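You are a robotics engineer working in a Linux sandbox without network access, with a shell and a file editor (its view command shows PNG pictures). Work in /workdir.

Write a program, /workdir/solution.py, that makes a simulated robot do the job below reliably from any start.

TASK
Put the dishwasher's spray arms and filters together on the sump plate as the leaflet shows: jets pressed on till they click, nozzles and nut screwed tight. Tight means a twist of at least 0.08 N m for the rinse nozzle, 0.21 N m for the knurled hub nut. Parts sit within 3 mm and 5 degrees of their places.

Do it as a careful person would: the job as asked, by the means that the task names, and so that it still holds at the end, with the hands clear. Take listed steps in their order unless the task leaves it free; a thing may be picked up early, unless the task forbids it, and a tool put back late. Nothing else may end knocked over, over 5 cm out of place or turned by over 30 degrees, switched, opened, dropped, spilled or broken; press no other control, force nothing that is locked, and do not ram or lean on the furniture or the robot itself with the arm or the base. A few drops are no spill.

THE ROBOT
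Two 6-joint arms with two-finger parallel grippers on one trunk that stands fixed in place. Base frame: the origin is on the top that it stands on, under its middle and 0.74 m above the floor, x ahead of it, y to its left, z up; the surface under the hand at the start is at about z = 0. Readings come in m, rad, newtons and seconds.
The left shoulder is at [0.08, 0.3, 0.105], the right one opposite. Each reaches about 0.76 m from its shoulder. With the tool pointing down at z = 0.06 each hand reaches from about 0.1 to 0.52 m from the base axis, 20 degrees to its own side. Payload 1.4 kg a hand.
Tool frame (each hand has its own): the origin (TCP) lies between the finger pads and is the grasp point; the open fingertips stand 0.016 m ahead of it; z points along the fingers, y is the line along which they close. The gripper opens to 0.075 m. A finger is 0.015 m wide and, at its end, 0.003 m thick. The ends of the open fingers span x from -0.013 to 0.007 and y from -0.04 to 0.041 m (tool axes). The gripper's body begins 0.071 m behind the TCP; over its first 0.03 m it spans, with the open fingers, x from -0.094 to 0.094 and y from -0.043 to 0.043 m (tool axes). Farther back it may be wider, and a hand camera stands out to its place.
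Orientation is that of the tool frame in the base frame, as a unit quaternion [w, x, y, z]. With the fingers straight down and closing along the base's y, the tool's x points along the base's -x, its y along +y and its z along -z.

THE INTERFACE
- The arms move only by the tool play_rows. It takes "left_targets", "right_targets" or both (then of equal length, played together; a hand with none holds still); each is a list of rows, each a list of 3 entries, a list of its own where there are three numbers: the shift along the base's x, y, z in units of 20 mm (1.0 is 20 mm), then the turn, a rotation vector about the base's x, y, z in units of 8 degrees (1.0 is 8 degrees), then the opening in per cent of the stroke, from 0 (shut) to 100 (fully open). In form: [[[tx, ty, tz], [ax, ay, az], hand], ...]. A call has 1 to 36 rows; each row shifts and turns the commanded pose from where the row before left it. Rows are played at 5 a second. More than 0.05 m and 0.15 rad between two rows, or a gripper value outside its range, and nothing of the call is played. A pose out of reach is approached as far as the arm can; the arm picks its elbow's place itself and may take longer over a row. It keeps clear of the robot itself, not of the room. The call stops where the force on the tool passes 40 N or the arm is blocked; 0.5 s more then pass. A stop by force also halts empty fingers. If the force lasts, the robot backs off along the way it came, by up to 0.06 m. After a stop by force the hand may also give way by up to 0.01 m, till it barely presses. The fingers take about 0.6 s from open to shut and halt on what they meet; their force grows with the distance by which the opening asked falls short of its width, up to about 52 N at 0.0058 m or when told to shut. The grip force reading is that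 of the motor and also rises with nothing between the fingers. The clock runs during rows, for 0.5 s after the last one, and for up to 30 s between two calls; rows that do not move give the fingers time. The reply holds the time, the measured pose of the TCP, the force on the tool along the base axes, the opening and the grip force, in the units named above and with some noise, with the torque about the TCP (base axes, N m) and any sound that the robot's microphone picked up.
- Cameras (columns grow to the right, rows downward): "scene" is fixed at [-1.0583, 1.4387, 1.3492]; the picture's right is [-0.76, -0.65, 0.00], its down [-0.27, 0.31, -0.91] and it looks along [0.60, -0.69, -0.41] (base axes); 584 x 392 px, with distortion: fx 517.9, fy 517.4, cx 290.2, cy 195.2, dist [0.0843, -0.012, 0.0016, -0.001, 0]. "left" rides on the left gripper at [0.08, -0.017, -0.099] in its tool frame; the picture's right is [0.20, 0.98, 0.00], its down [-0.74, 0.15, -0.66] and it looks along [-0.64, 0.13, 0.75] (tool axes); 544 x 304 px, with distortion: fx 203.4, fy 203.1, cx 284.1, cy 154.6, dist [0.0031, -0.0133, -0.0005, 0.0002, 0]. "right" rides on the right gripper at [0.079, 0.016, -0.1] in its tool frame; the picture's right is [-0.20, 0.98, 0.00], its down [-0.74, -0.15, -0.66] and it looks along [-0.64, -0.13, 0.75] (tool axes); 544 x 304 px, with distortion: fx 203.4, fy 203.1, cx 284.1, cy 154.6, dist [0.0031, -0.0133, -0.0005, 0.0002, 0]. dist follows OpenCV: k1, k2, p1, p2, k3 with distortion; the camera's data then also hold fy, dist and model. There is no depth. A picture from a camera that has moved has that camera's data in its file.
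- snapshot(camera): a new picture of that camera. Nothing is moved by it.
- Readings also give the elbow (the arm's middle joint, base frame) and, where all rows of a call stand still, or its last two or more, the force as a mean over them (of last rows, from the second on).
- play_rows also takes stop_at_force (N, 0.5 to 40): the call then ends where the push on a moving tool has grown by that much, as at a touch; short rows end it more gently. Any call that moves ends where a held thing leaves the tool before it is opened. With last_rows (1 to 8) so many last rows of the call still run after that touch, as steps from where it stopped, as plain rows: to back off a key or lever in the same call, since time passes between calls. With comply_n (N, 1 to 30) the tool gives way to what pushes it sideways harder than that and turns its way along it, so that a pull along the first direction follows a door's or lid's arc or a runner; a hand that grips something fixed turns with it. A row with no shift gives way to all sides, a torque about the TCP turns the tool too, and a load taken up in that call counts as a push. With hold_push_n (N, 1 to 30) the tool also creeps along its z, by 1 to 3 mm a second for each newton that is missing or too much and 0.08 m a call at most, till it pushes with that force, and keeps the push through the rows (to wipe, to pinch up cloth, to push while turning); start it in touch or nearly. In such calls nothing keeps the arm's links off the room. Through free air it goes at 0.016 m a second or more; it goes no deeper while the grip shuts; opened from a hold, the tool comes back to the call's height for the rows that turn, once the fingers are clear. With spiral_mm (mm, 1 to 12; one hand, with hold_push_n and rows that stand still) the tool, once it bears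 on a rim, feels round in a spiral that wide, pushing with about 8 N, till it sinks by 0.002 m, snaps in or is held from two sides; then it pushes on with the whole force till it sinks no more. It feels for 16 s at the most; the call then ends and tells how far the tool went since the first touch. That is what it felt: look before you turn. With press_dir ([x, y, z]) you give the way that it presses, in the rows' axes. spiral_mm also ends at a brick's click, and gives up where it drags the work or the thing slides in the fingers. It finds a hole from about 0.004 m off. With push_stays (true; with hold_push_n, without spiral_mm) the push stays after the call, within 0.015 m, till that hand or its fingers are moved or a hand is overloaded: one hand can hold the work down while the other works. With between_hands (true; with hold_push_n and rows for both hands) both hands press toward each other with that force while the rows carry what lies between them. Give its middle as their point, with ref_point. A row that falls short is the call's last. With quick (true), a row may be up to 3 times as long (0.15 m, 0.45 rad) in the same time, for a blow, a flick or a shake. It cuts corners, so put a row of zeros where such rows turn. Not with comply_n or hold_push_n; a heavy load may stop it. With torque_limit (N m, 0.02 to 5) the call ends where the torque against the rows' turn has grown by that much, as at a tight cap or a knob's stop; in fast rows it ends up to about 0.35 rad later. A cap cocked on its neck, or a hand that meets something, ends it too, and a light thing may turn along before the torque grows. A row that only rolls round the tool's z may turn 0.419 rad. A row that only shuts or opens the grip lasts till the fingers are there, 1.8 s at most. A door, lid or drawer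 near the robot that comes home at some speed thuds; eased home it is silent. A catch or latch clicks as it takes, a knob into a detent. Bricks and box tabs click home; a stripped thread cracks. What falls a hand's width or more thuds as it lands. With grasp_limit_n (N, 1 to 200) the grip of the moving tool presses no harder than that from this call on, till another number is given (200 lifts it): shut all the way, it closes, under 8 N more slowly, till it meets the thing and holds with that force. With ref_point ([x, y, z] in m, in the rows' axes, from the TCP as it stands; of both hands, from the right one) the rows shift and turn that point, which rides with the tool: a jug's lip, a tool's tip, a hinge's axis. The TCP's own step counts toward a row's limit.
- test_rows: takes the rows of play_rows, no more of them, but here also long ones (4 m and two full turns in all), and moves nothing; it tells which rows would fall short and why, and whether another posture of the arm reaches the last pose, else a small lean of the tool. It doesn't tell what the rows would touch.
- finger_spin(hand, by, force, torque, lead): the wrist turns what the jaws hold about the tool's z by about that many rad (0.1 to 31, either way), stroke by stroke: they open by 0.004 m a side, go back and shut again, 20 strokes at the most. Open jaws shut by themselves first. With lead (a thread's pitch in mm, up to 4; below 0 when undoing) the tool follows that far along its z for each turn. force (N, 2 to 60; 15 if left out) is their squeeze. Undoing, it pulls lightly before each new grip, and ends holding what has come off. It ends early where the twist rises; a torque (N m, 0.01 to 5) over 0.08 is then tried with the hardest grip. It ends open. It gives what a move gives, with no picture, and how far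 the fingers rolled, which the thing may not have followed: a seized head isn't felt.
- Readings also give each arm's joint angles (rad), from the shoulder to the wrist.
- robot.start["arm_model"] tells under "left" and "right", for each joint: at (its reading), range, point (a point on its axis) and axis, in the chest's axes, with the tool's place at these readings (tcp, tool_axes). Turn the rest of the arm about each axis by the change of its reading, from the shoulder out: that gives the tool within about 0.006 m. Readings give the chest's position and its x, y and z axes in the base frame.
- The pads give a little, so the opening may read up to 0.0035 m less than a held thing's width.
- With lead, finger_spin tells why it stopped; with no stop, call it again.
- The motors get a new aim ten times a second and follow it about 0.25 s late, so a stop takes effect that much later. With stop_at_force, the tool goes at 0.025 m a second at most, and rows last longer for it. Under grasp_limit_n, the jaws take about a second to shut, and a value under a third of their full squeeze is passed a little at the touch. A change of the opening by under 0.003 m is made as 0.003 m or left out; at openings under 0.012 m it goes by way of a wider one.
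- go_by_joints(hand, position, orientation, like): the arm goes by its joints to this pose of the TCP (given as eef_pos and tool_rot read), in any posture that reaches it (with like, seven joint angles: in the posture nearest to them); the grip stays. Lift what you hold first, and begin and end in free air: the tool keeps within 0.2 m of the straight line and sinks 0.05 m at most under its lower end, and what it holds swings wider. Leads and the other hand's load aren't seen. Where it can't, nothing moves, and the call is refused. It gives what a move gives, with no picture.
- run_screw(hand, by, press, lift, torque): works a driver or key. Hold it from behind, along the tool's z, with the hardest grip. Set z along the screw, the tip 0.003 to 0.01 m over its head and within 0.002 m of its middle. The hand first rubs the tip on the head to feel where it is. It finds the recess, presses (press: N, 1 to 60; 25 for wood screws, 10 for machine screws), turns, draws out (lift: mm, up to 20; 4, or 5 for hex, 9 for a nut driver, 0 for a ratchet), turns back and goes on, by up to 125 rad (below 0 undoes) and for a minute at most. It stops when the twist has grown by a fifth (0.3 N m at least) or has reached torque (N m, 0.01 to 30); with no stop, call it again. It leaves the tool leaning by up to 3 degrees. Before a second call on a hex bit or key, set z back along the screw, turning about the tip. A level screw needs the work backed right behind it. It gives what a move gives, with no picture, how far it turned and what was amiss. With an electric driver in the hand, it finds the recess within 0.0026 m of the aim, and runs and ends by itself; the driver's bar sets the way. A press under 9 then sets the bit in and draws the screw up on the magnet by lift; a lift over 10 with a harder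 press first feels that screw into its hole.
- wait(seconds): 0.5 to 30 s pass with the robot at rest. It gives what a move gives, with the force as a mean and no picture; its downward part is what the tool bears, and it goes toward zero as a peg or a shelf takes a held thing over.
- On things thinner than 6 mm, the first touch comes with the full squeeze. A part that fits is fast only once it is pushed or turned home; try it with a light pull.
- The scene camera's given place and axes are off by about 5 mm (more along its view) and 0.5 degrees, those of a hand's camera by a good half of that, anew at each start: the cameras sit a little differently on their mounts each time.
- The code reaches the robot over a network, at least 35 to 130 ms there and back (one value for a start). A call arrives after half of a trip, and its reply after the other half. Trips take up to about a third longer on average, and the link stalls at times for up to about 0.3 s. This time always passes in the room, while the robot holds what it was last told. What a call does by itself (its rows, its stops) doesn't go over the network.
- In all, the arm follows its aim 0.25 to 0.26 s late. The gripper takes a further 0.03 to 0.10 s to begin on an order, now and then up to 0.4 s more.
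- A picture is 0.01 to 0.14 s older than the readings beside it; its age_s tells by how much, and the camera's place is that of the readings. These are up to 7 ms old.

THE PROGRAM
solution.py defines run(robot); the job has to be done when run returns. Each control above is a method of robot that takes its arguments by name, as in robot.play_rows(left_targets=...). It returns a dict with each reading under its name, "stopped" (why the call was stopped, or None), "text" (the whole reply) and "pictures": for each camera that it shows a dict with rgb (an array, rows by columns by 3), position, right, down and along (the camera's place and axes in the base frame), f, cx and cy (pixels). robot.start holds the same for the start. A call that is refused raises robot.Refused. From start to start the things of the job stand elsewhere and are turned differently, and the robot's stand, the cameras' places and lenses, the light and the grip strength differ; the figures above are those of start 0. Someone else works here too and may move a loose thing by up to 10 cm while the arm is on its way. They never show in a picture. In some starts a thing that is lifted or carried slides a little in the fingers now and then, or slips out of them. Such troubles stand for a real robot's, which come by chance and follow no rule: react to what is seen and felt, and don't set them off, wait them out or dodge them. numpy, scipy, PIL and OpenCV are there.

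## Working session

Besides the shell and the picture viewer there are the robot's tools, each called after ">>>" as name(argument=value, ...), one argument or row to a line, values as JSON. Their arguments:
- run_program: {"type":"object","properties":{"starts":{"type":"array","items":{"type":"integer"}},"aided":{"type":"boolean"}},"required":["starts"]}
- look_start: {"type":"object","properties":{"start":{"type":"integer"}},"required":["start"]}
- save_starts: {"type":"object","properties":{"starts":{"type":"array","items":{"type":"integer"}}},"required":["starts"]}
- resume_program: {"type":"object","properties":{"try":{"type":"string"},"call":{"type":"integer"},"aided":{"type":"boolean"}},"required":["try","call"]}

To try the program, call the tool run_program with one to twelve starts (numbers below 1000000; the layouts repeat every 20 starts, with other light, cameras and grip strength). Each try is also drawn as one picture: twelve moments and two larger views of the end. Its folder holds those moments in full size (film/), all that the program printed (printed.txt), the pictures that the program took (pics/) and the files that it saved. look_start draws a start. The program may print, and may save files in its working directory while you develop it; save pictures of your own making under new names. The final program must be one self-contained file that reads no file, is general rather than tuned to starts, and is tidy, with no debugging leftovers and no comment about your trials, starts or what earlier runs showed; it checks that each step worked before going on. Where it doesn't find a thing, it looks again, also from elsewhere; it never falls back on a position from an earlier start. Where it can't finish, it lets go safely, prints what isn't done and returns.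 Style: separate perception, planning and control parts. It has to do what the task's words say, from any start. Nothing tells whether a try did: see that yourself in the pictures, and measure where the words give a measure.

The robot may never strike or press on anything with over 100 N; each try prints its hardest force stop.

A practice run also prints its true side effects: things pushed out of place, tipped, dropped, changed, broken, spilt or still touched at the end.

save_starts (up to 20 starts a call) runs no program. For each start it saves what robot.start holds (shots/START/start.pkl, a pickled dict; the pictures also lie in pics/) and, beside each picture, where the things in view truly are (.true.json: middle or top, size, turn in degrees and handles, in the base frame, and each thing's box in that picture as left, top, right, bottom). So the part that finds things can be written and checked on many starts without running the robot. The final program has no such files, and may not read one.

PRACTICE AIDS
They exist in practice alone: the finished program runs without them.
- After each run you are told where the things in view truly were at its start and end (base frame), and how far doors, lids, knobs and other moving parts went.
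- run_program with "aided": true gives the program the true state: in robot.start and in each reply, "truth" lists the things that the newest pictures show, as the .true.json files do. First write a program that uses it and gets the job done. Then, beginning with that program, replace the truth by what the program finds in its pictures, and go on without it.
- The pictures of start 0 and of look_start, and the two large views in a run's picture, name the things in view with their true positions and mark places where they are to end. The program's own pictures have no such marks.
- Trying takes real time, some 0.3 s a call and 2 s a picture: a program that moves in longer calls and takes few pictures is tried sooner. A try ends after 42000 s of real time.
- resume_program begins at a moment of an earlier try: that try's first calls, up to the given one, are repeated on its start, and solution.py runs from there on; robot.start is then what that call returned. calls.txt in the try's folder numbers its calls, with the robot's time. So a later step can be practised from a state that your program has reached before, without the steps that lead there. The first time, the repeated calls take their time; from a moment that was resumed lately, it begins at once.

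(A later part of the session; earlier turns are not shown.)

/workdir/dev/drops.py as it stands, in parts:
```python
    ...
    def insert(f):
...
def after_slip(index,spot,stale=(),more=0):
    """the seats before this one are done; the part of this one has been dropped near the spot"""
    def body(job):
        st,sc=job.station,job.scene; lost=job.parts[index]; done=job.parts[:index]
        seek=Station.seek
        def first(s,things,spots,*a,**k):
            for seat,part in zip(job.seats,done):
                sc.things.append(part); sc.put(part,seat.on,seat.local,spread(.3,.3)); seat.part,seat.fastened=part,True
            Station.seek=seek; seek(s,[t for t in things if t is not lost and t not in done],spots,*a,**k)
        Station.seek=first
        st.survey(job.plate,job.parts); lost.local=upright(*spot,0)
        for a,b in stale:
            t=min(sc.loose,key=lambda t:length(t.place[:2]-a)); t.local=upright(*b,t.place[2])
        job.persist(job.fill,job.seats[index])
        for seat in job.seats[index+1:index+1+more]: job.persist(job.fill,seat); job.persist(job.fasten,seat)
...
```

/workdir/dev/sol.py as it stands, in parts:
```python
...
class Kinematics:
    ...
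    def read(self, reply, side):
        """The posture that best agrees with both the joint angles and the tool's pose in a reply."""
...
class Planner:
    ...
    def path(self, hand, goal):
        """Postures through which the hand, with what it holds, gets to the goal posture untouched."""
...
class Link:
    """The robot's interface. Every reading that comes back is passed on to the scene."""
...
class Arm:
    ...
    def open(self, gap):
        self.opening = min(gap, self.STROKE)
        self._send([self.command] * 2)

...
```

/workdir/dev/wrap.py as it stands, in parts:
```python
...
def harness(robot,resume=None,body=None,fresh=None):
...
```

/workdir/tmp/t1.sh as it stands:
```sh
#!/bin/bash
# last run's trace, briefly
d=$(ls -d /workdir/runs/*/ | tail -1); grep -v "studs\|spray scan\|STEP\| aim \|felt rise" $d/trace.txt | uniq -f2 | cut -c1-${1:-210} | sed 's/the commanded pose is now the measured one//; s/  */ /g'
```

>>> run_program(
  starts=[1,2,3,5,8,13],
  aided=true,
)

```text
start 1: the program ran to its end; ended at 97 s after 41 calls; force stops 0; side effects: none; picture: runs/048_start1/film.png
truly, at the start (base frame, m): sump plate middle [0.32, -0.02, 0.07], turned -90.0 degrees; filter cup middle [0.45, 0.345, 0.025], turned -90.0 degrees; filter cup middle [0.445, -0.335, 0.025], turned -90.0 degrees; overflow pipe middle [0.445, -0.402, 0.051], turned -90.0 degrees; bearing bush middle [0.388, 0.368, 0.01], turned -90.0 degrees; wash arm middle [0.35, 0.228, 0.017], turned 0.0 degrees; spacer sleeve middle [0.377, 0.276, 0.016], turned 1.0 degrees; rinse arm middle [0.35, -0.265, 0.015], turned 0.0 degrees; top collar middle [0.342, -0.317, 0.008], turned -54.0 degrees; knurled hub nut middle [0.36, -0.404, 0.012],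 turned -90.0 degrees; wash jet middle [0.242, 0.37, 0.013], turned -90.0 degrees; wash jet middle [0.242, 0.315, 0.013], turned -90.0 degrees; wash jet middle [0.288, 0.37, 0.013], turned -90.0 degrees; wash jet middle [0.288, 0.315, 0.013], turned -90.0 degrees; wash jet middle [0.334, 0.37, 0.013], turned -90.0 degrees; wash jet middle [0.334, 0.315, 0.013], turned -90.0 degrees
truly, at the end (base frame, m): sump plate middle [0.32, -0.02, 0.07], turned -90.0 degrees; filter cup middle [0.45, 0.345, 0.025], turned -90.0 degrees; filter cup middle [0.445, -0.335, 0.025], turned -90.0 degrees; overflow pipe middle [0.445, -0.402, 0.051], turned -90.0 degrees; bearing bush middle [0.388, 0.368, 0.01], turned -90.0 degrees; wash arm middle [0.35, 0.228, 0.017], turned 0.0 degrees; spacer sleeve middle [0.377, 0.276, 0.016], turned 1.0 degrees; rinse arm middle [0.35, -0.265, 0.015], turned 0.0 degrees; top collar middle [0.342, -0.317, 0.008], turned -54.0 degrees; knurled hub nut middle [0.36, -0.404, 0.012], turned -90.0 degrees; wash jet middle [0.242, 0.37, 0.013], turned -90.0 degrees; wash jet middle [0.242, 0.315, 0.013], turned -90.0 degrees; wash jet middle [0.288, 0.37, 0.013], turned -90.0 degrees; wash jet middle [0.288, 0.315, 0.013], turned -90.0 degrees; wash jet middle [0.334, 0.37, 0.013], turned -90.0 degrees; wash jet middle [0.334, 0.315, 0.013], turned -90.0 degrees
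cup 0.44 cup 0.35 pip 0.44 bus 0.48 arm 0.33 jet 0.51 jet 0.56 jet 0.50 jet 0.57 jet 0.55 jet 0.52 sle 0.57 arm 0.28 noz 0.33 noz 0.31 noz 0.29 noz 0.24 col 0.58 nut 0.45

start 2: the program ran to its end; ended at 88 s after 41 calls; force stops 0; side effects: none; picture: runs/048_start2/film.png
truly, at the start (base frame, m): sump plate middle [0.338, -0.08, 0.07], turned -95.0 degrees; filter cup middle [0.45, 0.295, 0.025], turned -90.0 degrees; filter cup middle [0.445, -0.385, 0.025], turned -90.0 degrees; overflow pipe middle [0.445, -0.452, 0.051], turned -90.0 degrees; bearing bush middle [0.388, 0.318, 0.01], turned -90.0 degrees; wash arm middle [0.35, 0.178, 0.017], turned 0.0 degrees; spacer sleeve middle [0.31, 0.223, 0.016], turned 85.0 degrees; rinse arm middle [0.35, -0.315, 0.015], turned 0.0 degrees; top collar middle [0.353, -0.372, 0.008], turned -25.0 degrees; knurled hub nut middle [0.36, -0.454, 0.012], turned -90.0 degrees; wash jet middle [0.242, 0.32, 0.013], turned -90.0 degrees; wash jet middle [0.242, 0.265, 0.013], turned -90.0 degrees; wash jet middle [0.288, 0.32, 0.013], turned -90.0 degrees; wash jet middle [0.288, 0.265, 0.013], turned -90.0 degrees; wash jet middle [0.334, 0.32, 0.013], turned -90.0 degrees; wash jet middle [0.339, 0.289, 0.013], turned 82.0 degrees
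truly, at the end (base frame, m): sump plate middle [0.338, -0.08, 0.07], turned -95.0 degrees; filter cup middle [0.45, 0.295, 0.025], turned -90.0 degrees; filter cup middle [0.445, -0.385, 0.025], turned -90.0 degrees; overflow pipe middle [0.445, -0.452, 0.051], turned -90.0 degrees; bearing bush middle [0.388, 0.318, 0.01], turned -90.0 degrees; wash arm middle [0.35, 0.178, 0.017], turned 0.0 degrees; spacer sleeve middle [0.31, 0.223, 0.016], turned 85.0 degrees; rinse arm middle [0.35, -0.315, 0.015], turned 0.0 degrees; top collar middle [0.353, -0.372, 0.008], turned -25.0 degrees; knurled hub nut middle [0.36, -0.454, 0.012], turned -90.0 degrees; wash jet middle [0.242, 0.32, 0.013], turned -90.0 degrees; wash jet middle [0.242, 0.265, 0.013], turned -90.0 degrees; wash jet middle [0.288, 0.32, 0.013], turned -90.0 degrees; wash jet middle [0.288, 0.265, 0.013], turned -90.0 degrees; wash jet middle [0.334, 0.32, 0.013], turned -90.0 degrees; wash jet middle [0.339, 0.289, 0.013], turned 82.0 degrees
cup 0.47 cup 0.43 pip 0.41 bus 0.41 arm 0.33 jet 0.31 jet 0.42 jet 0.51 jet 0.49 jet 0.47 jet 0.43 sle 0.52 arm 0.31 noz 0.32 noz 0.28 noz 0.29 noz 0.29 col 0.61 nut 0.42

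start 3: the program ran to its end; ended at 109 s after 45 calls; force stops 0; side effects: none; picture: runs/048_start3/film.png
truly, at the start (base frame, m): sump plate middle [0.332, -0.01, 0.07], turned -90.0 degrees; filter cup middle [0.45, 0.345, 0.025], turned -90.0 degrees; filter cup middle [0.445, -0.335, 0.025], turned -90.0 degrees; overflow pipe middle [0.445, -0.402, 0.051], turned -90.0 degrees; bearing bush middle [0.388, 0.368, 0.01], turned -90.0 degrees; wash arm middle [0.35, 0.228, 0.017], turned 0.0 degrees; spacer sleeve middle [0.386, 0.289, 0.016], turned 28.0 degrees; rinse arm middle [0.35, -0.265, 0.015], turned 0.0 degrees; top collar middle [0.36, -0.342, 0.008], turned -90.0 degrees; knurled hub nut middle [0.36, -0.404, 0.012], turned -90.0 degrees; wash jet middle [0.242, 0.37, 0.013], turned -90.0 degrees; wash jet middle [0.242, 0.315, 0.013], turned -90.0 degrees; wash jet middle [0.288, 0.37, 0.013], turned -90.0 degrees; wash jet middle [0.288, 0.315, 0.013], turned -90.0 degrees; wash jet middle [0.334, 0.37, 0.013], turned -90.0 degrees; wash jet middle [0.334, 0.315, 0.013], turned -90.0 degrees
truly, at the end (base frame, m): sump plate middle [0.332, -0.01, 0.07], turned -90.0 degrees; filter cup middle [0.45, 0.345, 0.025], turned -90.0 degrees; filter cup middle [0.445, -0.335, 0.025], turned -90.0 degrees; overflow pipe middle [0.445, -0.402, 0.051], turned -90.0 degrees; bearing bush middle [0.388, 0.368, 0.01], turned -90.0 degrees; wash arm middle [0.35, 0.228, 0.017], turned 0.0 degrees; spacer sleeve middle [0.386, 0.289, 0.016], turned 28.0 degrees; rinse arm middle [0.35, -0.265, 0.015], turned 0.0 degrees; top collar middle [0.36, -0.342, 0.008], turned -90.0 degrees; knurled hub nut middle [0.36, -0.404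, 0.012], turned -90.0 degrees; wash jet middle [0.242, 0.37, 0.013], turned -90.0 degrees; wash jet middle [0.242, 0.315, 0.013], turned -90.0 degrees; wash jet middle [0.288, 0.37, 0.013], turned -90.0 degrees; wash jet middle [0.288, 0.315, 0.013], turned -90.0 degrees; wash jet middle [0.334, 0.37, 0.013], turned -90.0 degrees; wash jet middle [0.334, 0.315, 0.013], turned -90.0 degrees
cup 0.45 cup 0.41 pip 0.50 bus 0.50 arm 0.33 jet 0.56 jet 0.54 jet 0.50 jet 0.50 jet 0.50 jet 0.50 sle 0.62 arm 0.29 noz 0.38 noz 0.39 noz 0.32 noz 0.32 col 0.62 nut 0.48

start 5: the program ran to its end; ended at 119 s after 47 calls; force stops 0; side effects: none; picture: runs/048_start5/film.png
truly, at the start (base frame, m): sump plate middle [0.327, -0.015, 0.07], turned -88.0 degrees; filter cup middle [0.45, 0.345, 0.025], turned -90.0 degrees; filter cup middle [0.445, -0.335, 0.025], turned -90.0 degrees; overflow pipe middle [0.445, -0.402, 0.051], turned -90.0 degrees; bearing bush middle [0.388, 0.368, 0.01], turned -90.0 degrees; wash arm middle [0.35, 0.228, 0.017], turned 0.0 degrees; spacer sleeve middle [0.391, 0.319, 0.016], turned 135.0 degrees; rinse arm middle [0.35, -0.265, 0.015], turned 0.0 degrees; top collar middle [0.36, -0.342, 0.008], turned -90.0 degrees; knurled hub nut middle [0.36, -0.404, 0.012], turned -90.0 degrees; wash jet middle [0.242, 0.37, 0.013], turned -90.0 degrees; wash jet middle [0.242, 0.315, 0.013], turned -90.0 degrees; wash jet middle [0.288, 0.37, 0.013], turned -90.0 degrees; wash jet middle [0.288, 0.315, 0.013], turned -90.0 degrees; wash jet middle [0.334, 0.37, 0.013], turned -90.0 degrees; wash jet middle [0.334, 0.315, 0.013], turned -90.0 degrees
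truly, at the end (base frame, m): sump plate middle [0.327, -0.015, 0.07], turned -88.0 degrees; filter cup middle [0.45, 0.345, 0.025], turned -90.0 degrees; filter cup middle [0.445, -0.335, 0.025], turned -90.0 degrees; overflow pipe middle [0.445, -0.402, 0.051], turned -90.0 degrees; bearing bush middle [0.388, 0.368, 0.01], turned -90.0 degrees; wash arm middle [0.35, 0.228, 0.017], turned 0.0 degrees; spacer sleeve middle [0.391, 0.319, 0.016], turned 135.0 degrees; rinse arm middle [0.35, -0.265, 0.015], turned 0.0 degrees; top collar middle [0.36, -0.342, 0.008], turned -90.0 degrees; knurled hub nut middle [0.36, -0.404, 0.012], turned -90.0 degrees; wash jet middle [0.242, 0.37, 0.013], turned -90.0 degrees; wash jet middle [0.242, 0.315, 0.013], turned -90.0 degrees; wash jet middle [0.288, 0.37, 0.013], turned -90.0 degrees; wash jet middle [0.288, 0.315, 0.013], turned -90.0 degrees; wash jet middle [0.334, 0.37, 0.013], turned -90.0 degrees; wash jet middle [0.334, 0.315, 0.013], turned -90.0 degrees
cup 0.43 cup 0.41 pip 0.47 bus 0.47 arm 0.33 jet 0.49 jet 0.52 jet 0.50 jet 0.53 jet 0.50 jet 0.46 sle 0.56 arm 0.31 noz 0.30 noz 0.33 noz 0.35 noz 0.31 col 0.59 nut 0.44

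start 8: the program ran to its end; ended at 93 s after 43 calls; force stops 0; side effects: none; picture: runs/048_start8/film.png
truly, at the start (base frame, m): sump plate middle [0.333, 0.045, 0.07], turned -88.0 degrees; filter cup middle [0.45, 0.395, 0.025], turned -90.0 degrees; filter cup middle [0.445, -0.285, 0.025], turned -90.0 degrees; overflow pipe middle [0.445, -0.352, 0.051], turned -90.0 degrees; bearing bush middle [0.388, 0.418, 0.01], turned -90.0 degrees; wash arm middle [0.35, 0.278, 0.017], turned 0.0 degrees; spacer sleeve middle [0.388, 0.358, 0.016], turned -90.0 degrees; rinse arm middle [0.35, -0.215, 0.015], turned 0.0 degrees; top collar middle [0.36, -0.292, 0.008], turned -90.0 degrees; knurled hub nut middle [0.36, -0.354, 0.012], turned -90.0 degrees; wash jet middle [0.288, 0.42, 0.013], turned -90.0 degrees; wash jet middle [0.288, 0.365, 0.013], turned -90.0 degrees; wash jet middle [0.334, 0.42, 0.013], turned -90.0 degrees; wash jet middle [0.334, 0.365, 0.013], turned -90.0 degrees; rinse nozzle middle [0.3, -0.292, 0.013], turned -90.0 degrees; rinse nozzle middle [0.3, -0.352, 0.013], turned -90.0 degrees
truly, at the end (base frame, m): sump plate middle [0.333, 0.045, 0.07], turned -88.0 degrees; filter cup middle [0.45, 0.395, 0.025], turned -90.0 degrees; filter cup middle [0.445, -0.285, 0.025], turned -90.0 degrees; overflow pipe middle [0.445, -0.352, 0.051], turned -90.0 degrees; bearing bush middle [0.388, 0.418, 0.01], turned -90.0 degrees; wash arm middle [0.35, 0.278, 0.017], turned 0.0 degrees; spacer sleeve middle [0.388, 0.358, 0.016], turned -90.0 degrees; rinse arm middle [0.35, -0.215, 0.015], turned 0.0 degrees; top collar middle [0.36, -0.292, 0.008], turned -90.0 degrees; knurled hub nut middle [0.36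, -0.354, 0.012], turned -90.0 degrees; wash jet middle [0.242, 0.42, 0.013], turned -90.0 degrees; wash jet middle [0.242, 0.365, 0.013], turned -90.0 degrees; wash jet middle [0.288, 0.42, 0.013], turned -90.0 degrees; wash jet middle [0.288, 0.365, 0.013], turned -90.0 degrees; wash jet middle [0.334, 0.42, 0.013], turned -90.0 degrees; wash jet middle [0.334, 0.365, 0.013], turned -90.0 degrees
cup 0.45 cup 0.38 pip 0.49 bus 0.38 arm 0.35 jet 0.49 jet 0.50 jet 0.47 jet 0.44 jet 0.47 jet 0.47 sle 0.57 arm 0.27 noz 0.37 noz 0.36 noz 0.26 noz 0.38 col 0.59 nut 0.53

start 13: the program ran to its end; ended at 187 s after 74 calls; force stops 0; side effects: none; picture: runs/048_start13/film.png
truly, at the start (base frame, m): sump plate middle [0.331, -0.035, 0.07], turned -90.0 degrees; filter cup middle [0.45, 0.345, 0.025], turned -90.0 degrees; filter cup middle [0.445, -0.335, 0.025], turned -90.0 degrees; overflow pipe middle [0.445, -0.402, 0.051], turned -90.0 degrees; bearing bush middle [0.388, 0.368, 0.01], turned -90.0 degrees; wash arm middle [0.35, 0.228, 0.017], turned 0.0 degrees; spacer sleeve middle [0.388, 0.308, 0.016], turned -90.0 degrees; rinse arm middle [0.35, -0.265, 0.015], turned 0.0 degrees; top collar middle [0.352, -0.352, 0.008], turned 150.0 degrees; knurled hub nut middle [0.36, -0.404, 0.012], turned -90.0 degrees; wash jet middle [0.242, 0.37, 0.013], turned -90.0 degrees; wash jet middle [0.242, 0.315, 0.013], turned -90.0 degrees; wash jet middle [0.288, 0.37, 0.013], turned -90.0 degrees; wash jet middle [0.288, 0.315, 0.013], turned -90.0 degrees; wash jet middle [0.334, 0.37, 0.013], turned -90.0 degrees; wash jet middle [0.334, 0.315, 0.013], turned -90.0 degrees
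truly, at the end (base frame, m): sump plate middle [0.331, -0.035, 0.07], turned -90.0 degrees; filter cup middle [0.45, 0.345, 0.025], turned -90.0 degrees; filter cup middle [0.445, -0.335, 0.025], turned -90.0 degrees; overflow pipe middle [0.445, -0.402, 0.051], turned -90.0 degrees; bearing bush middle [0.388, 0.368, 0.01], turned -90.0 degrees; wash arm middle [0.35, 0.228, 0.017], turned 0.0 degrees; spacer sleeve middle [0.388, 0.308, 0.016], turned -90.0 degrees; rinse arm middle [0.35, -0.265, 0.015], turned 0.0 degrees; top collar middle [0.352, -0.352, 0.008], turned 150.0 degrees; knurled hub nut middle [0.36, -0.404, 0.012], turned -90.0 degrees; wash jet middle [0.242, 0.37, 0.013], turned -90.0 degrees; wash jet middle [0.242, 0.315, 0.013], turned -90.0 degrees; wash jet middle [0.288, 0.37, 0.013], turned -90.0 degrees; wash jet middle [0.288, 0.315, 0.013], turned -90.0 degrees; wash jet middle [0.334, 0.37, 0.013], turned -90.0 degrees; wash jet middle [0.334, 0.315, 0.013], turned -90.0 degrees
cup 0.39 cup 0.44 pip 0.44 bus 0.46 arm 0.32 jet 0.56 jet 0.55 jet 0.54 jet 0.52 jet 0.47 jet 0.50 sle 0.58 arm 0.30 noz 0.33 noz 0.31 noz 0.28 col 0.58 nut 0.47 noz 0.28
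```

```bash
cd /workdir; sed -i 's/st.survey(job.plate,job.parts); lost.local=upright(\*spot,0)/st.survey(job.plate,job.parts); lost.local=upright(*spot,0); lost.missed_at=[lost.place]/' dev/drops.py; ls shots | tr '\n' ' '; rm runs/047_start27/views_1???.pkl runs/047_start27/views_9??.pkl runs/047_start27/views_2???.pkl; cat > solution.py <<'EOF'
import sys; sys.path.insert(0,'/workdir/dev')
from drops import *
Job.TRIES=6
def run(robot): harness(robot,fresh=(27,736),body=after_slip(12,(290,-20)))
EOF
```

```text
0 1 10 11 12 13 14 15 151 16 17 18 19 2 3 4 5 6 7 8 9 
```

>>> save_starts(
  starts=[27],
)

```text
shots/27: start.pkl, pics/000_scene.true.json, pics/000_right.true.json, pics/000_left.true.json
```

```bash
cd /workdir; cat >> dev/drops.py <<'EOF'
def limit(n):
    """dev: ends the try after n pictures"""
    p=Link.picture; c=[0]
    def picture(l,side):
        c[0]+=1
        if c[0]>n: raise RuntimeError('picture limit')
        return p(l,side)
    Link.picture=picture
EOF
cat > solution.py <<'EOF'
import sys; sys.path.insert(0,'/workdir/dev')
from drops import *
limit(130)
def run(robot): harness(robot,fresh=(27,736),body=after_slip(12,(290,-20)))
EOF
```

```text
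(no output)
```

>>> resume_program(
  try="046_start27",
  call=736,
  aided=true,
)

```text
start 27: the program ran to its end; ended at 1353 s after 14 calls; force stops 0; side effects: none; picture: runs/050_start27/film.png
truly, at the start (base frame, m): sump plate middle [0.327, -0.03, 0.07], turned -91.0 degrees; filter cup middle [0.45, 0.345, 0.025], turned -90.0 degrees; filter cup middle [0.445, -0.335, 0.025], turned -90.0 degrees; overflow pipe middle [0.445, -0.402, 0.051], turned -90.0 degrees; bearing bush middle [0.388, 0.368, 0.01], turned -90.0 degrees; wash arm middle [0.35, 0.228, 0.017], turned 0.0 degrees; spacer sleeve middle [0.393, 0.32, 0.016], turned -75.0 degrees; rinse arm middle [0.35, -0.265, 0.015], turned 0.0 degrees; top collar middle [0.36, -0.342, 0.008], turned -90.0 degrees; knurled hub nut middle [0.36, -0.404, 0.012], turned -90.0 degrees; wash jet middle [0.242, 0.37, 0.013], turned -90.0 degrees; wash jet middle [0.242, 0.315, 0.013], turned -90.0 degrees; wash jet middle [0.288, 0.37, 0.013], turned -90.0 degrees; wash jet middle [0.288, 0.315, 0.013], turned -90.0 degrees; wash jet middle [0.334, 0.37, 0.013], turned -90.0 degrees; wash jet middle [0.336, 0.285, 0.013], turned -148.0 degrees
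truly, at the end (base frame, m): sump plate middle [0.327, -0.03, 0.07], turned -91.0 degrees; filter cup middle [0.292, 0.043, 0.029], turned -105.0 degrees; filter cup middle [0.29, -0.101, 0.029], turned -91.0 degrees; overflow pipe middle [0.382, -0.163, 0.055], turned -37.0 degrees; bearing bush middle [0.327, -0.03, 0.058], turned -151.0 degrees; wash arm middle [0.327, -0.03, 0.077], turned -102.0 degrees; spacer sleeve middle [0.327, -0.03, 0.094], turned -143.0 degrees; rinse arm middle [0.304, 0.005, 0.022], turned -131.0 degrees; top collar middle [0.36, -0.342, 0.008], turned -90.0 degrees; knurled hub nut middle [0.36, -0.404, 0.012], turned -90.0 degrees; wash jet middle [0.35, 0.079, 0.09], turned -168.0 degrees; wash jet middle [0.343, 0.046, 0.09], turned 180.0 degrees; wash jet middle [0.336, 0.014, 0.09], turned -158.0 degrees; wash jet middle [0.304, -0.139, 0.09], turned -168.0 degrees; wash jet middle [0.311, -0.106, 0.09], turned -173.0 degrees; wash jet middle [0.318, -0.074, 0.09], turned 158.0 degrees
dev stop: the sump plate is not to be found
```

```bash
cd /workdir; tmp/t1.sh 240 | head -70
```

```text
[750 1353s] TROUBLE in find_base : the sump plate is not to be found
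[750 1353s] STOP the sump plate is not to be found
[750 1353s] END cpu 33
```

```bash
cd /workdir; cat build.py; cat src/10_geometry.py src/15_kinematics.py; sed -n 1,40p src/30_picture.py; awk 'length>120{print FILENAME": "FNR}' src/*; python3 -m pyflakes dev/sol.py 2>&1 | head
```

```text
import glob,sys
src=''.join(open(f).read() for f in sorted(glob.glob('/workdir/src/[0-9]*.py')))
open('/workdir/dev/sol.py','w').write(src)
if 'final' in sys.argv: open('/workdir/solution.py','w').write(src)
"""Assembles a dishwasher's spray arms and filters on the sump plate.

Perception  fits the outlines of the known parts to the hand cameras' pictures and so keeps one
            estimate of where every part, and each hand, truly is.
Planning    chooses hands, grasps and paths that can be reached and touch nothing.
Control     moves the soft arms precisely in spite of their friction.
The job     follows the leaflet's steps and checks each one before it goes on.

Lengths are in millimetres and angles in radians, except at the robot's own interface.
"""
import re
from itertools import islice, product

import cv2
import numpy as np
from scipy.optimize import linear_sum_assignment
from scipy.spatial import ConvexHull
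from scipy.spatial.transform import Rotation

DEG = np.pi / 180
UP = np.array([0., 0., 1.])


class Trouble(Exception):
    """A step did not go as it should."""


# ======================================================================== geometry

def rotation(vector):
    return cv2.Rodrigues(np.asarray(vector, float))[0]


def rotation_vector(matrix):
    return Rotation.from_matrix(matrix).as_rotvec()


def pose(matrix=np.eye(3), place=(0, 0, 0)):
    """A rotation and a place as one 4 by 4 matrix."""
    result = np.eye(4)
    result[:3, :3], result[:3, 3] = matrix, place
    return result


def upright(x=0., y=0., z=0., yaw=0.):
    """The pose of something that stands level at this place."""
    return pose(rotation([0, 0, yaw]), (x, y, z))


def inverse(t):
    return pose(t[:3, :3].T, -t[:3, :3].T @ t[:3, 3])


def transform(t, points):
    """Carries points from the frame t into the frame that t is given in."""
    return np.asarray(points, float) @ t[:3, :3].T + t[:3, 3]


def twist(vector):
    """The pose given by a shift and a rotation vector."""
    return pose(rotation(vector[3:]), vector[:3])


def untwist(t):
    """The shift and the rotation vector of a pose."""
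    return np.r_[t[:3, 3], rotation_vector(t[:3, :3])]


def moved(t, shift, turn):
    """A pose shifted along, and turned about, the axes of the frame that it is given in."""
    return pose(rotation(turn) @ t[:3, :3], t[:3, 3] + shift)


def difference(t, start):
    """The shift and the turn that move the start to t."""
    return t[:3, 3] - start[:3, 3], rotation_vector(t[:3, :3] @ start[:3, :3].T)


def turned(t, point, turn):
    """A pose turned about a point."""
    return pose(rotation(turn), point) @ pose(place=-point) @ t


def adjoint(t):
    """Carries a small twist from the frame t into the frame that t is given in."""
    result = np.zeros((6, 6))
    result[:3, :3] = result[3:, 3:] = t[:3, :3]
    result[:3, 3:] = np.cross(t[:3, 3], t[:3, :3].T).T
    return result


def yaw_of(t):
    return np.arctan2(t[1, 0], t[0, 0])


def tilt_of(t):
    return np.arccos(np.clip(t[2, 2], -1, 1))


def wrap(angle, period=2 * np.pi):
    """The equivalent angle that is nearest to zero."""
    return (angle + period / 2) % period - period / 2


def length(vector):
    return np.linalg.norm(vector, axis=-1)


class Kinematics:
    """One arm's six joints. Every method takes one posture or pose, or an array of them."""

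    def __init__(self, start, side):
        model, chest = start['arm_model'][side], np.array(start['chest position'])
        self.joints = [i for i, axis in enumerate(model['axis']) if any(axis)]
        self.home, self.limits, points, axes = (np.array(model[key])[self.joints]
                                                for key in ('at', 'range', 'point', 'axis'))
        self.limits[2, 0] = 32 * DEG    # with a straighter elbow the arm follows its rows badly
        self.points, self.axes = 1000 * (points + chest), axes / length(axes)[:, None]
        self.base = self.points[0]
        self.home_tool = pose(Rotation.from_matrix(np.transpose(model['tool_axes'])).as_matrix(),
                              1000 * (model['tcp'] + chest))
        self.screws = np.zeros((6, 4, 4))
        self.screws[:, :3, :3] = np.cross(np.eye(3), self.axes[:, None])
        self.screws[:, :3, 3] = np.cross(self.points, self.axes)

    def links(self, posture):
        """How each link has moved from its home place."""
        turn = (np.asarray(posture) - self.home)[..., None, None]
        moves = np.eye(4) + np.sin(turn) * self.screws + (1 - np.cos(turn)) * (self.screws @ self.screws)
        for i in range(1, 6):
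            moves[..., i, :, :] = moves[..., i - 1, :, :] @ moves[..., i, :, :]
        return moves

    def tool(self, posture):
        return self.links(posture)[..., 5, :, :] @ self.home_tool

    def jacobian(self, posture, point):
        """The shift of a point on the tool, and the tool's turn, for each joint's turn."""
        links = self.links(posture)
        axes = (links[..., :3, :3] @ self.axes[..., None])[..., 0]
        points = (links[..., :3, :3] @ self.points[..., None])[..., 0] + links[..., :3, 3]
        shifts = np.cross(axes, np.asarray(point)[..., None, :] - points)
        return np.swapaxes(np.concatenate([shifts, axes], -1), -1, -2)

    def solve(self, goal, posture=None):
        """The posture that brings the tool to the goal, and whether there is one."""
        if posture is None:
            outward = goal[..., :2, 3] - self.base[:2]
            heading = np.arctan2(outward[..., 1], outward[..., 0])
            posture = np.broadcast_to(self.home, (*heading.shape, 6)).copy()
            posture[..., 0] = self.axes[0, 2] * heading
            posture[..., 5] = self.axes[0, 2] * wrap(heading - np.arctan2(-goal[..., 0, 1], goal[..., 1, 1]))
        for _ in range(25):
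            tool = self.tool(posture)
            turn = rotation_vector((goal[..., :3, :3] @ np.swapaxes(tool[..., :3, :3], -1, -2)).reshape(-1, 3, 3))
            miss = np.concatenate([(goal - tool)[..., :3, 3] / 200, turn.reshape(*tool.shape[:-2], 3)], -1)
            if np.abs(miss).max(initial=0) < 1e-5:
                break
            jacobian = self.jacobian(posture, tool[..., :3, 3]) / np.array([200, 200, 200, 1, 1, 1])[:, None]
            transposed = np.swapaxes(jacobian, -1, -2)
            step = np.linalg.solve(transposed @ jacobian + 1e-4 * np.eye(6), transposed @ miss[..., None])[..., 0]
            posture = posture + step / np.maximum(1, length(step) / .5)[..., None]
        return posture, np.abs(miss).max(-1) < 1e-3

    def margin(self, posture):
        return np.minimum(posture - self.limits[:, 0], self.limits[:, 1] - posture).min(-1)

    def read(self, reply, side):
        """The posture that best agrees with both the joint angles and the tool's pose in a reply."""
        posture = np.array(reply[side + '_joint angles'])[self.joints]
        tool = self.tool(posture)
        turn = Rotation.from_quat(np.roll(reply[side + '_tool_rot'], -1)).as_matrix() @ tool[:3, :3].T
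        noise = np.array([.2, .2, .2, 8e-4, 8e-4, 8e-4])
        miss = np.r_[1000 * np.array(reply[side + '_eef_pos']) - tool[:3, 3], rotation_vector(turn)] / noise
        rows = self.jacobian(posture, tool[:3, 3]) / noise[:, None]
        return posture + np.linalg.solve(rows.T @ rows + np.eye(6) / 6e-4 ** 2, rows.T @ miss)


# ======================================================================== perception: one picture

class Picture:
    """A hand camera's picture: its lens, its edges and its colours."""

    DIRECTIONS = 12
    BLURS = (1., 2.2, 5.)

    def __init__(self, data):
        self.rgb = data['rgb']
        self.size = np.array(self.rgb.shape[1::-1])
        self.focus, self.centre = np.float32([data['f'], data['fy']]), np.float32([data['cx'], data['cy']])
        self.distortion = [float(term) for term in data['dist']]
        axes = np.array([data['right'], data['down'], data['along']]).T
        self.read_pose = pose(Rotation.from_matrix(axes).as_matrix(), 1000 * np.array(data['position']))
        self.smooth = cv2.GaussianBlur(self.rgb.astype(np.float32), (0, 0), .5)
        self.ridge, self.angle = self._thin_edges()
        self.maps = {}

    def project(self, points):
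        """The pixels of points in the camera's frame."""
        depth = np.maximum(points[..., 2], 1.)
        x, y = points[..., 0] / depth, points[..., 1] / depth
        k1, k2, p1, p2, k3 = self.distortion
        r = np.minimum(x * x + y * y, 3.)
        gain = 1 + r * (k1 + r * (k2 + r * k3)) + 2 * p1 * y + 2 * p2 * x
        return np.stack([x * gain + p2 * r, y * gain + p1 * r], -1) * self.focus + self.centre

    def contains(self, pixels, border=4):
        return np.all((pixels > border) & (pixels < self.size - 1 - border), axis=-1)

    def _indices(self, pixels):
        columns, rows = np.moveaxis((pixels + .5).astype(np.int32), -1, 0)
        return rows.clip(0, self.size[1] - 1), columns.clip(0, self.size[0] - 1)

    def _thin_edges(self):
        """The strength, from 0 to 1, of the edge at each pixel, and the direction of its normal."""
        image = cv2.GaussianBlur(np.sqrt(self.rgb + np.float32(8)), (0, 0), .8)
python3.13: No module named pyflakes
```

```bash
cd /workdir; python3 build.py final; cp solution.py tmp/final_v10.py; rm -rf tmp/src_v10; cp -r src tmp/src_v10; python3 -c "import ast;ast.parse(open('solution.py').read())"; wc -l solution.py
```

```text
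2484 solution.py
```

>>> run_program(
  starts=[160,161,162,163,164],
)

```text
start 160: the program ran to its end; ended at 2229 s after 1346 calls; force stops 0; side effects: none; picture: runs/051_start160/film.png
truly, at the start (base frame, m): sump plate middle [0.335, -0.058, 0.07], turned -91.0 degrees; filter cup middle [0.45, 0.295, 0.025], turned -90.0 degrees; filter cup middle [0.445, -0.385, 0.025], turned -90.0 degrees; overflow pipe middle [0.445, -0.452, 0.051], turned -90.0 degrees; bearing bush middle [0.388, 0.318, 0.01], turned -90.0 degrees; wash arm middle [0.35, 0.178, 0.017], turned 0.0 degrees; spacer sleeve middle [0.388, 0.258, 0.016], turned -90.0 degrees; rinse arm middle [0.35, -0.315, 0.015], turned 0.0 degrees; top collar middle [0.36, -0.392, 0.008], turned -90.0 degrees; knurled hub nut middle [0.36, -0.454, 0.012], turned -90.0 degrees; wash jet middle [0.242, 0.32, 0.013], turned -90.0 degrees; wash jet middle [0.288, 0.32, 0.013], turned -90.0 degrees; wash jet middle [0.288, 0.265, 0.013], turned -90.0 degrees; wash jet middle [0.334, 0.32, 0.013], turned -90.0 degrees; wash jet middle [0.334, 0.265, 0.013], turned -90.0 degrees; rinse nozzle middle [0.245, -0.392, 0.013], turned -90.0 degrees
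truly, at the end (base frame, m): sump plate middle [0.335, -0.058, 0.07], turned -91.0 degrees; filter cup middle [0.298, -0.129, 0.029], turned -131.0 degrees; filter cup middle [0.3, 0.015, 0.029], turned -30.0 degrees; overflow pipe middle [0.391, -0.19, 0.055], turned -52.0 degrees; wash arm middle [0.335, -0.058, 0.077], turned -90.0 degrees; spacer sleeve middle [0.335, -0.058, 0.094], turned -122.0 degrees; rinse arm middle [0.335, -0.058, 0.117], turned 34.0 degrees; top collar middle [0.335, -0.058, 0.125], turned -31.0 degrees; knurled hub nut middle [0.335, -0.058, 0.137], turned -5.0 degrees; wash jet middle [0.335, 0.053, 0.09], turned -170.0 degrees; wash jet middle [0.335, -0.013, 0.09], turned -130.0 degrees; wash jet middle [0.335, 0.02, 0.09], turned -131.0 degrees; wash jet middle [0.334, -0.169, 0.09], turned -166.0 degrees; rinse nozzle middle [0.287, -0.091, 0.128], turned -31.0 degrees; rinse nozzle middle [0.423, 0.002, 0.128], turned -28.0 degrees; rinse nozzle middle [0.247, -0.118, 0.128], turned -27.0 degrees
Trying again, because the bearing bush does not sit right.
The rinse nozzle is tight at 0.23 N m.
The rinse nozzle is tight at 0.30 N m.
The rinse nozzle is tight at 0.21 N m.
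The rinse nozzle is tight at 0.21 N m.
The knurled hub nut is tight at 0.44 N m.
Everything is fitted.

start 161: the program ran to its end; ended at 2117 s after 1279 calls; force stops 0; side effects: none; picture: runs/051_start161/film.png
truly, at the start (base frame, m): sump plate middle [0.32, -0.02, 0.07], turned -90.0 degrees; filter cup middle [0.45, 0.345, 0.025], turned -90.0 degrees; filter cup middle [0.445, -0.335, 0.025], turned -90.0 degrees; overflow pipe middle [0.445, -0.402, 0.051], turned -90.0 degrees; bearing bush middle [0.388, 0.368, 0.01], turned -90.0 degrees; wash arm middle [0.35, 0.228, 0.017], turned 0.0 degrees; spacer sleeve middle [0.377, 0.276, 0.016], turned 1.0 degrees; rinse arm middle [0.35, -0.265, 0.015], turned 0.0 degrees; top collar middle [0.342, -0.317, 0.008], turned -54.0 degrees; knurled hub nut middle [0.36, -0.404, 0.012], turned -90.0 degrees; wash jet middle [0.242, 0.37, 0.013], turned -90.0 degrees; wash jet middle [0.242, 0.315, 0.013], turned -90.0 degrees; wash jet middle [0.288, 0.37, 0.013], turned -90.0 degrees; wash jet middle [0.288, 0.315, 0.013], turned -90.0 degrees; wash jet middle [0.334, 0.37, 0.013], turned -90.0 degrees; wash jet middle [0.334, 0.315, 0.013], turned -90.0 degrees
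truly, at the end (base frame, m): sump plate middle [0.32, -0.02, 0.07], turned -90.0 degrees; filter cup middle [0.284, 0.052, 0.029], turned -102.0 degrees; filter cup middle [0.284, -0.093, 0.029], turned -89.0 degrees; overflow pipe middle [0.377, -0.153, 0.055], turned -36.0 degrees; wash arm middle [0.32, -0.02, 0.077], turned -90.0 degrees; spacer sleeve middle [0.32, -0.02, 0.094], turned -54.0 degrees; rinse arm middle [0.32, -0.02, 0.117], turned 35.0 degrees; top collar middle [0.32, -0.019, 0.125], turned -9.0 degrees; knurled hub nut middle [0.32, -0.02, 0.137], turned -9.0 degrees; wash jet middle [0.32, -0.131, 0.09], turned 162.0 degrees; wash jet middle [0.321, 0.058, 0.09], turned -170.0 degrees; wash jet middle [0.32, 0.025, 0.09], turned -138.0 degrees; wash jet middle [0.321, 0.091, 0.09], turned -144.0 degrees; rinse nozzle middle [0.368, 0.013, 0.128], turned 30.0 degrees; rinse nozzle middle [0.407, 0.04, 0.128], turned -28.0 degrees; rinse nozzle middle [0.233, -0.081, 0.128], turned -19.0 degrees
Trying again, because the wash jet is not where it was.
The rinse nozzle is tight at 0.23 N m.
The rinse nozzle is tight at 0.20 N m.
The rinse nozzle is tight at 0.24 N m.
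The rinse nozzle is tight at 0.20 N m.
The knurled hub nut is tight at 0.36 N m.
Everything is fitted.

start 162: the program ran to its end; ended at 2078 s after 1286 calls; force stops 0; side effects: none; picture: runs/051_start162/film.png
truly, at the start (base frame, m): sump plate middle [0.338, -0.08, 0.07], turned -95.0 degrees; filter cup middle [0.45, 0.295, 0.025], turned -90.0 degrees; filter cup middle [0.445, -0.385, 0.025], turned -90.0 degrees; overflow pipe middle [0.445, -0.452, 0.051], turned -90.0 degrees; bearing bush middle [0.388, 0.318, 0.01], turned -90.0 degrees; wash arm middle [0.35, 0.178, 0.017], turned 0.0 degrees; spacer sleeve middle [0.31, 0.223, 0.016], turned 85.0 degrees; rinse arm middle [0.35, -0.315, 0.015], turned 0.0 degrees; top collar middle [0.353, -0.372, 0.008], turned -25.0 degrees; knurled hub nut middle [0.36, -0.454, 0.012], turned -90.0 degrees; wash jet middle [0.242, 0.32, 0.013], turned -90.0 degrees; wash jet middle [0.242, 0.265, 0.013], turned -90.0 degrees; wash jet middle [0.288, 0.32, 0.013], turned -90.0 degrees; wash jet middle [0.288, 0.265, 0.013], turned -90.0 degrees; wash jet middle [0.334, 0.32, 0.013], turned -90.0 degrees; wash jet middle [0.339, 0.289, 0.013], turned 82.0 degrees
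truly, at the end (base frame, m): sump plate middle [0.338, -0.08, 0.07], turned -95.0 degrees; filter cup middle [0.295, -0.148, 0.029], turned -135.0 degrees; filter cup middle [0.308, -0.006, 0.029], turned -34.0 degrees; overflow pipe middle [0.382, -0.216, 0.055], turned -41.0 degrees; wash arm middle [0.338, -0.081, 0.077], turned -96.0 degrees; spacer sleeve middle [0.338, -0.08, 0.094], turned 46.0 degrees; rinse arm middle [0.338, -0.08, 0.117], turned 31.0 degrees; top collar middle [0.339, -0.08, 0.125], turned 31.0 degrees; knurled hub nut middle [0.338, -0.08, 0.137], turned -19.0 degrees; wash jet middle [0.342, -0.036, 0.09], turned -157.0 degrees; wash jet middle [0.33, -0.158, 0.09], turned -165.0 degrees; wash jet middle [0.345, -0.003, 0.09], turned -126.0 degrees; wash jet middle [0.348, 0.03, 0.09], turned -113.0 degrees; wash jet middle [0.327, -0.191, 0.09], turned -156.0 degrees; wash jet middle [0.333, -0.126, 0.09], turned 13.0 degrees; rinse nozzle middle [0.289, -0.11, 0.128], turned -28.0 degrees
The rinse nozzle is tight at 0.24 N m.
The rinse nozzle is tight at 0.30 N m.
The rinse nozzle is tight at 0.24 N m.
The rinse nozzle is tight at 0.21 N m.
The knurled hub nut is tight at 0.38 N m.
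Everything is fitted.

start 163: the program ran to its end; ended at 2054 s after 1267 calls; force stops 0; side effects: none; picture: runs/051_start163/film.png
truly, at the start (base frame, m): sump plate middle [0.332, -0.01, 0.07], turned -90.0 degrees; filter cup middle [0.45, 0.345, 0.025], turned -90.0 degrees; filter cup middle [0.445, -0.335, 0.025], turned -90.0 degrees; overflow pipe middle [0.445, -0.402, 0.051], turned -90.0 degrees; bearing bush middle [0.388, 0.368, 0.01], turned -90.0 degrees; wash arm middle [0.35, 0.228, 0.017], turned 0.0 degrees; spacer sleeve middle [0.386, 0.289, 0.016], turned 28.0 degrees; rinse arm middle [0.35, -0.265, 0.015], turned 0.0 degrees; top collar middle [0.36, -0.342, 0.008], turned -90.0 degrees; knurled hub nut middle [0.36, -0.404, 0.012], turned -90.0 degrees; wash jet middle [0.242, 0.37, 0.013], turned -90.0 degrees; wash jet middle [0.242, 0.315, 0.013], turned -90.0 degrees; wash jet middle [0.288, 0.37, 0.013], turned -90.0 degrees; wash jet middle [0.288, 0.315, 0.013], turned -90.0 degrees; wash jet middle [0.334, 0.37, 0.013], turned -90.0 degrees; wash jet middle [0.334, 0.315, 0.013], turned -90.0 degrees
truly, at the end (base frame, m): sump plate middle [0.332, -0.01, 0.07], turned -90.0 degrees; filter cup middle [0.296, 0.062, 0.029], turned -102.0 degrees; filter cup middle [0.296, -0.083, 0.029], turned -88.0 degrees; overflow pipe middle [0.388, -0.143, 0.055], turned -51.0 degrees; wash arm middle [0.331, -0.01, 0.077], turned -92.0 degrees; spacer sleeve middle [0.331, -0.01, 0.094], turned -25.0 degrees; rinse arm middle [0.332, -0.01, 0.117], turned 34.0 degrees; top collar middle [0.331, -0.01, 0.125], turned -30.0 degrees; knurled hub nut middle [0.332, -0.01, 0.137], turned -12.0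 degrees; wash jet middle [0.327, -0.121, 0.09], turned 161.0 degrees; wash jet middle [0.334, 0.068, 0.09], turned -171.0 degrees; wash jet middle [0.333, 0.035, 0.09], turned -145.0 degrees; wash jet middle [0.336, 0.101, 0.09], turned -146.0 degrees; rinse nozzle middle [0.38, 0.023, 0.128], turned 40.0 degrees; rinse nozzle middle [0.419, 0.05, 0.128], turned 32.0 degrees; rinse nozzle middle [0.244, -0.069, 0.128], turned -18.0 degrees
The rinse nozzle is tight at 0.21 N m.
The rinse nozzle is tight at 0.19 N m.
The rinse nozzle is tight at 0.20 N m.
The rinse nozzle is tight at 0.22 N m.
The knurled hub nut is tight at 0.46 N m.
Everything is fitted.

start 164: the program ran to its end; ended at 2239 s after 1302 calls; force stops 0; side effects: none; picture: runs/051_start164/film.png
truly, at the start (base frame, m): sump plate middle [0.326, -0.013, 0.07], turned -91.0 degrees; filter cup middle [0.45, 0.345, 0.025], turned -90.0 degrees; filter cup middle [0.445, -0.335, 0.025], turned -90.0 degrees; overflow pipe middle [0.445, -0.402, 0.051], turned -90.0 degrees; bearing bush middle [0.388, 0.368, 0.01], turned -90.0 degrees; wash arm middle [0.35, 0.228, 0.017], turned 0.0 degrees; spacer sleeve middle [0.388, 0.308, 0.016], turned -90.0 degrees; rinse arm middle [0.35, -0.265, 0.015], turned 0.0 degrees; top collar middle [0.36, -0.342, 0.008], turned -90.0 degrees; knurled hub nut middle [0.36, -0.404, 0.012], turned -90.0 degrees; wash jet middle [0.242, 0.37, 0.013], turned -90.0 degrees; wash jet middle [0.242, 0.315, 0.013], turned -90.0 degrees; wash jet middle [0.288, 0.37, 0.013], turned -90.0 degrees; wash jet middle [0.288, 0.315, 0.013], turned -90.0 degrees; wash jet middle [0.334, 0.37, 0.013], turned -90.0 degrees; wash jet middle [0.303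, 0.274, 0.013], turned 51.0 degrees
truly, at the end (base frame, m): sump plate middle [0.326, -0.013, 0.07], turned -91.0 degrees; filter cup middle [0.292, 0.06, 0.029], turned -102.0 degrees; filter cup middle [0.288, -0.085, 0.029], turned -75.0 degrees; overflow pipe middle [0.379, -0.147, 0.055], turned -38.0 degrees; wash arm middle [0.326, -0.014, 0.077], turned -91.0 degrees; spacer sleeve middle [0.326, -0.014, 0.094], turned -123.0 degrees; rinse arm middle [0.327, -0.013, 0.117], turned 35.0 degrees; top collar middle [0.327, -0.013, 0.125], turned -33.0 degrees; knurled hub nut middle [0.326, -0.013, 0.137], turned -25.0 degrees; wash jet middle [0.323, -0.125, 0.09], turned 165.0 degrees; wash jet middle [0.329, 0.097, 0.09], turned 179.0 degrees; wash jet middle [0.327, 0.031, 0.09], turned -165.0 degrees; wash jet middle [0.328, 0.064, 0.09], turned -144.0 degrees; rinse nozzle middle [0.374, 0.02, 0.128], turned 32.0 degrees; rinse nozzle middle [0.414, 0.047, 0.128], turned -26.0 degrees; rinse nozzle middle [0.239, -0.073, 0.128], turned -16.0 degrees
Trying again, because the wash jet is not where it was.
The rinse nozzle is tight at 0.22 N m.
The rinse nozzle is tight at 0.23 N m.
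Trying again, because the rinse arm is not where it was.
The rinse nozzle is tight at 0.19 N m.
The rinse nozzle is tight at 0.20 N m.
The knurled hub nut is tight at 0.36 N m.
Everything is fitted.
```

View /workdir/runs/051_start163/film.png

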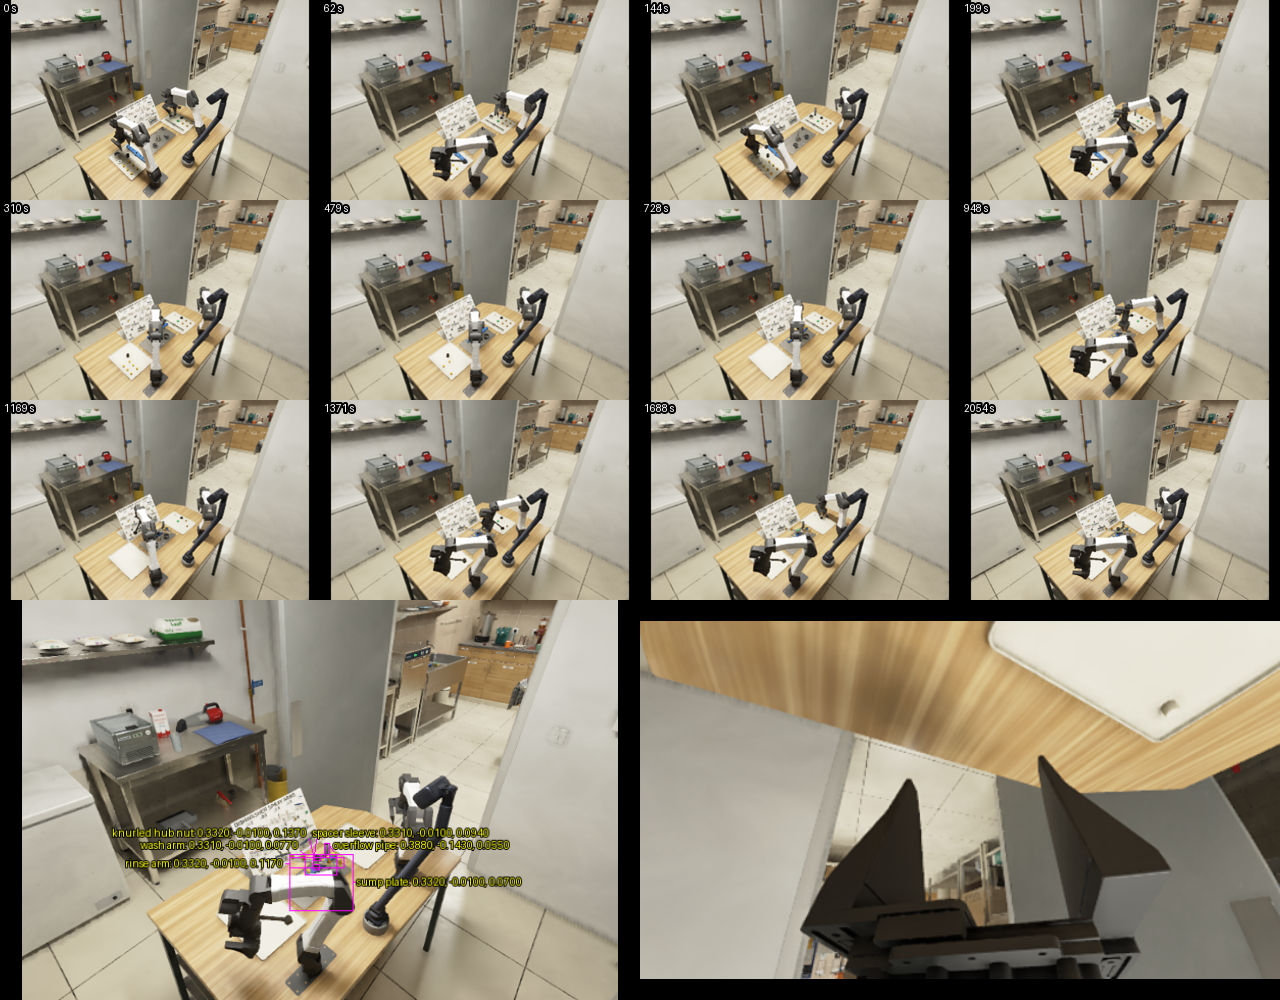

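```bash
cd /workdir; cmp solution.py tmp/final_v10.py; ls runs/051_start163; tail -45 runs/051_start163/calls.txt | cut -c1-150; ls runs/051_start163/pics | sort -n | tail -16 | grep png | tr '\n' ' '
```

```text
calls.txt
film
film.png
pics
printed.txt
solution.py
1223 1981.8 s play_rows
1224 1985.8 s play_rows
1225 1985.8 s snapshot
1226 1987.2 s play_rows
1227 1988.6 s play_rows
1228 1995.5 s play_rows
1229 1996.5 s play_rows
1230 1997.4 s play_rows
1231 1998.4 s play_rows
1232 1999.4 s play_rows
1233 2000.4 s play_rows
1234 2001.3 s play_rows
1235 2002.3 s play_rows
1236 2004.7 s play_rows
1237 2004.8 s snapshot
1238 2006.2 s play_rows
1239 2007.5 s play_rows
1240 2008.5 s play_rows
1241 2009.5 s play_rows
1242 2010.5 s play_rows
1243 2011.4 s play_rows
1244 2012.4 s play_rows
1245 2013.4 s play_rows
1246 2014.4 s play_rows
1247 2015.3 s play_rows
1248 2016.3 s play_rows
1249 2017.3 s play_rows
1250 2018.3 s play_rows
1251 2019.3 s play_rows
1252 2020.4 s play_rows
1253 2021.8 s play_rows
1254 2021.9 s snapshot
1255 2027.4 s play_rows
1256 2028.7 s play_rows
1257 2032.8 s play_rows
1258 2032.8 s snapshot
1259 2035.5 s play_rows
1260 2035.6 s snapshot
1261 2040.9 s play_rows
1262 2042.1 s play_rows
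1263 2045.9 s play_rows
1264 2046.0 s snapshot
1265 2048.7 s play_rows
1266 2048.8 s snapshot
1267 2053.7 s play_rows
1284_right.png 1290_right.png 1302_right.png 1319_right.png 1323_left.png 1325_left.png 1329_right.png 1331_right.png 
```

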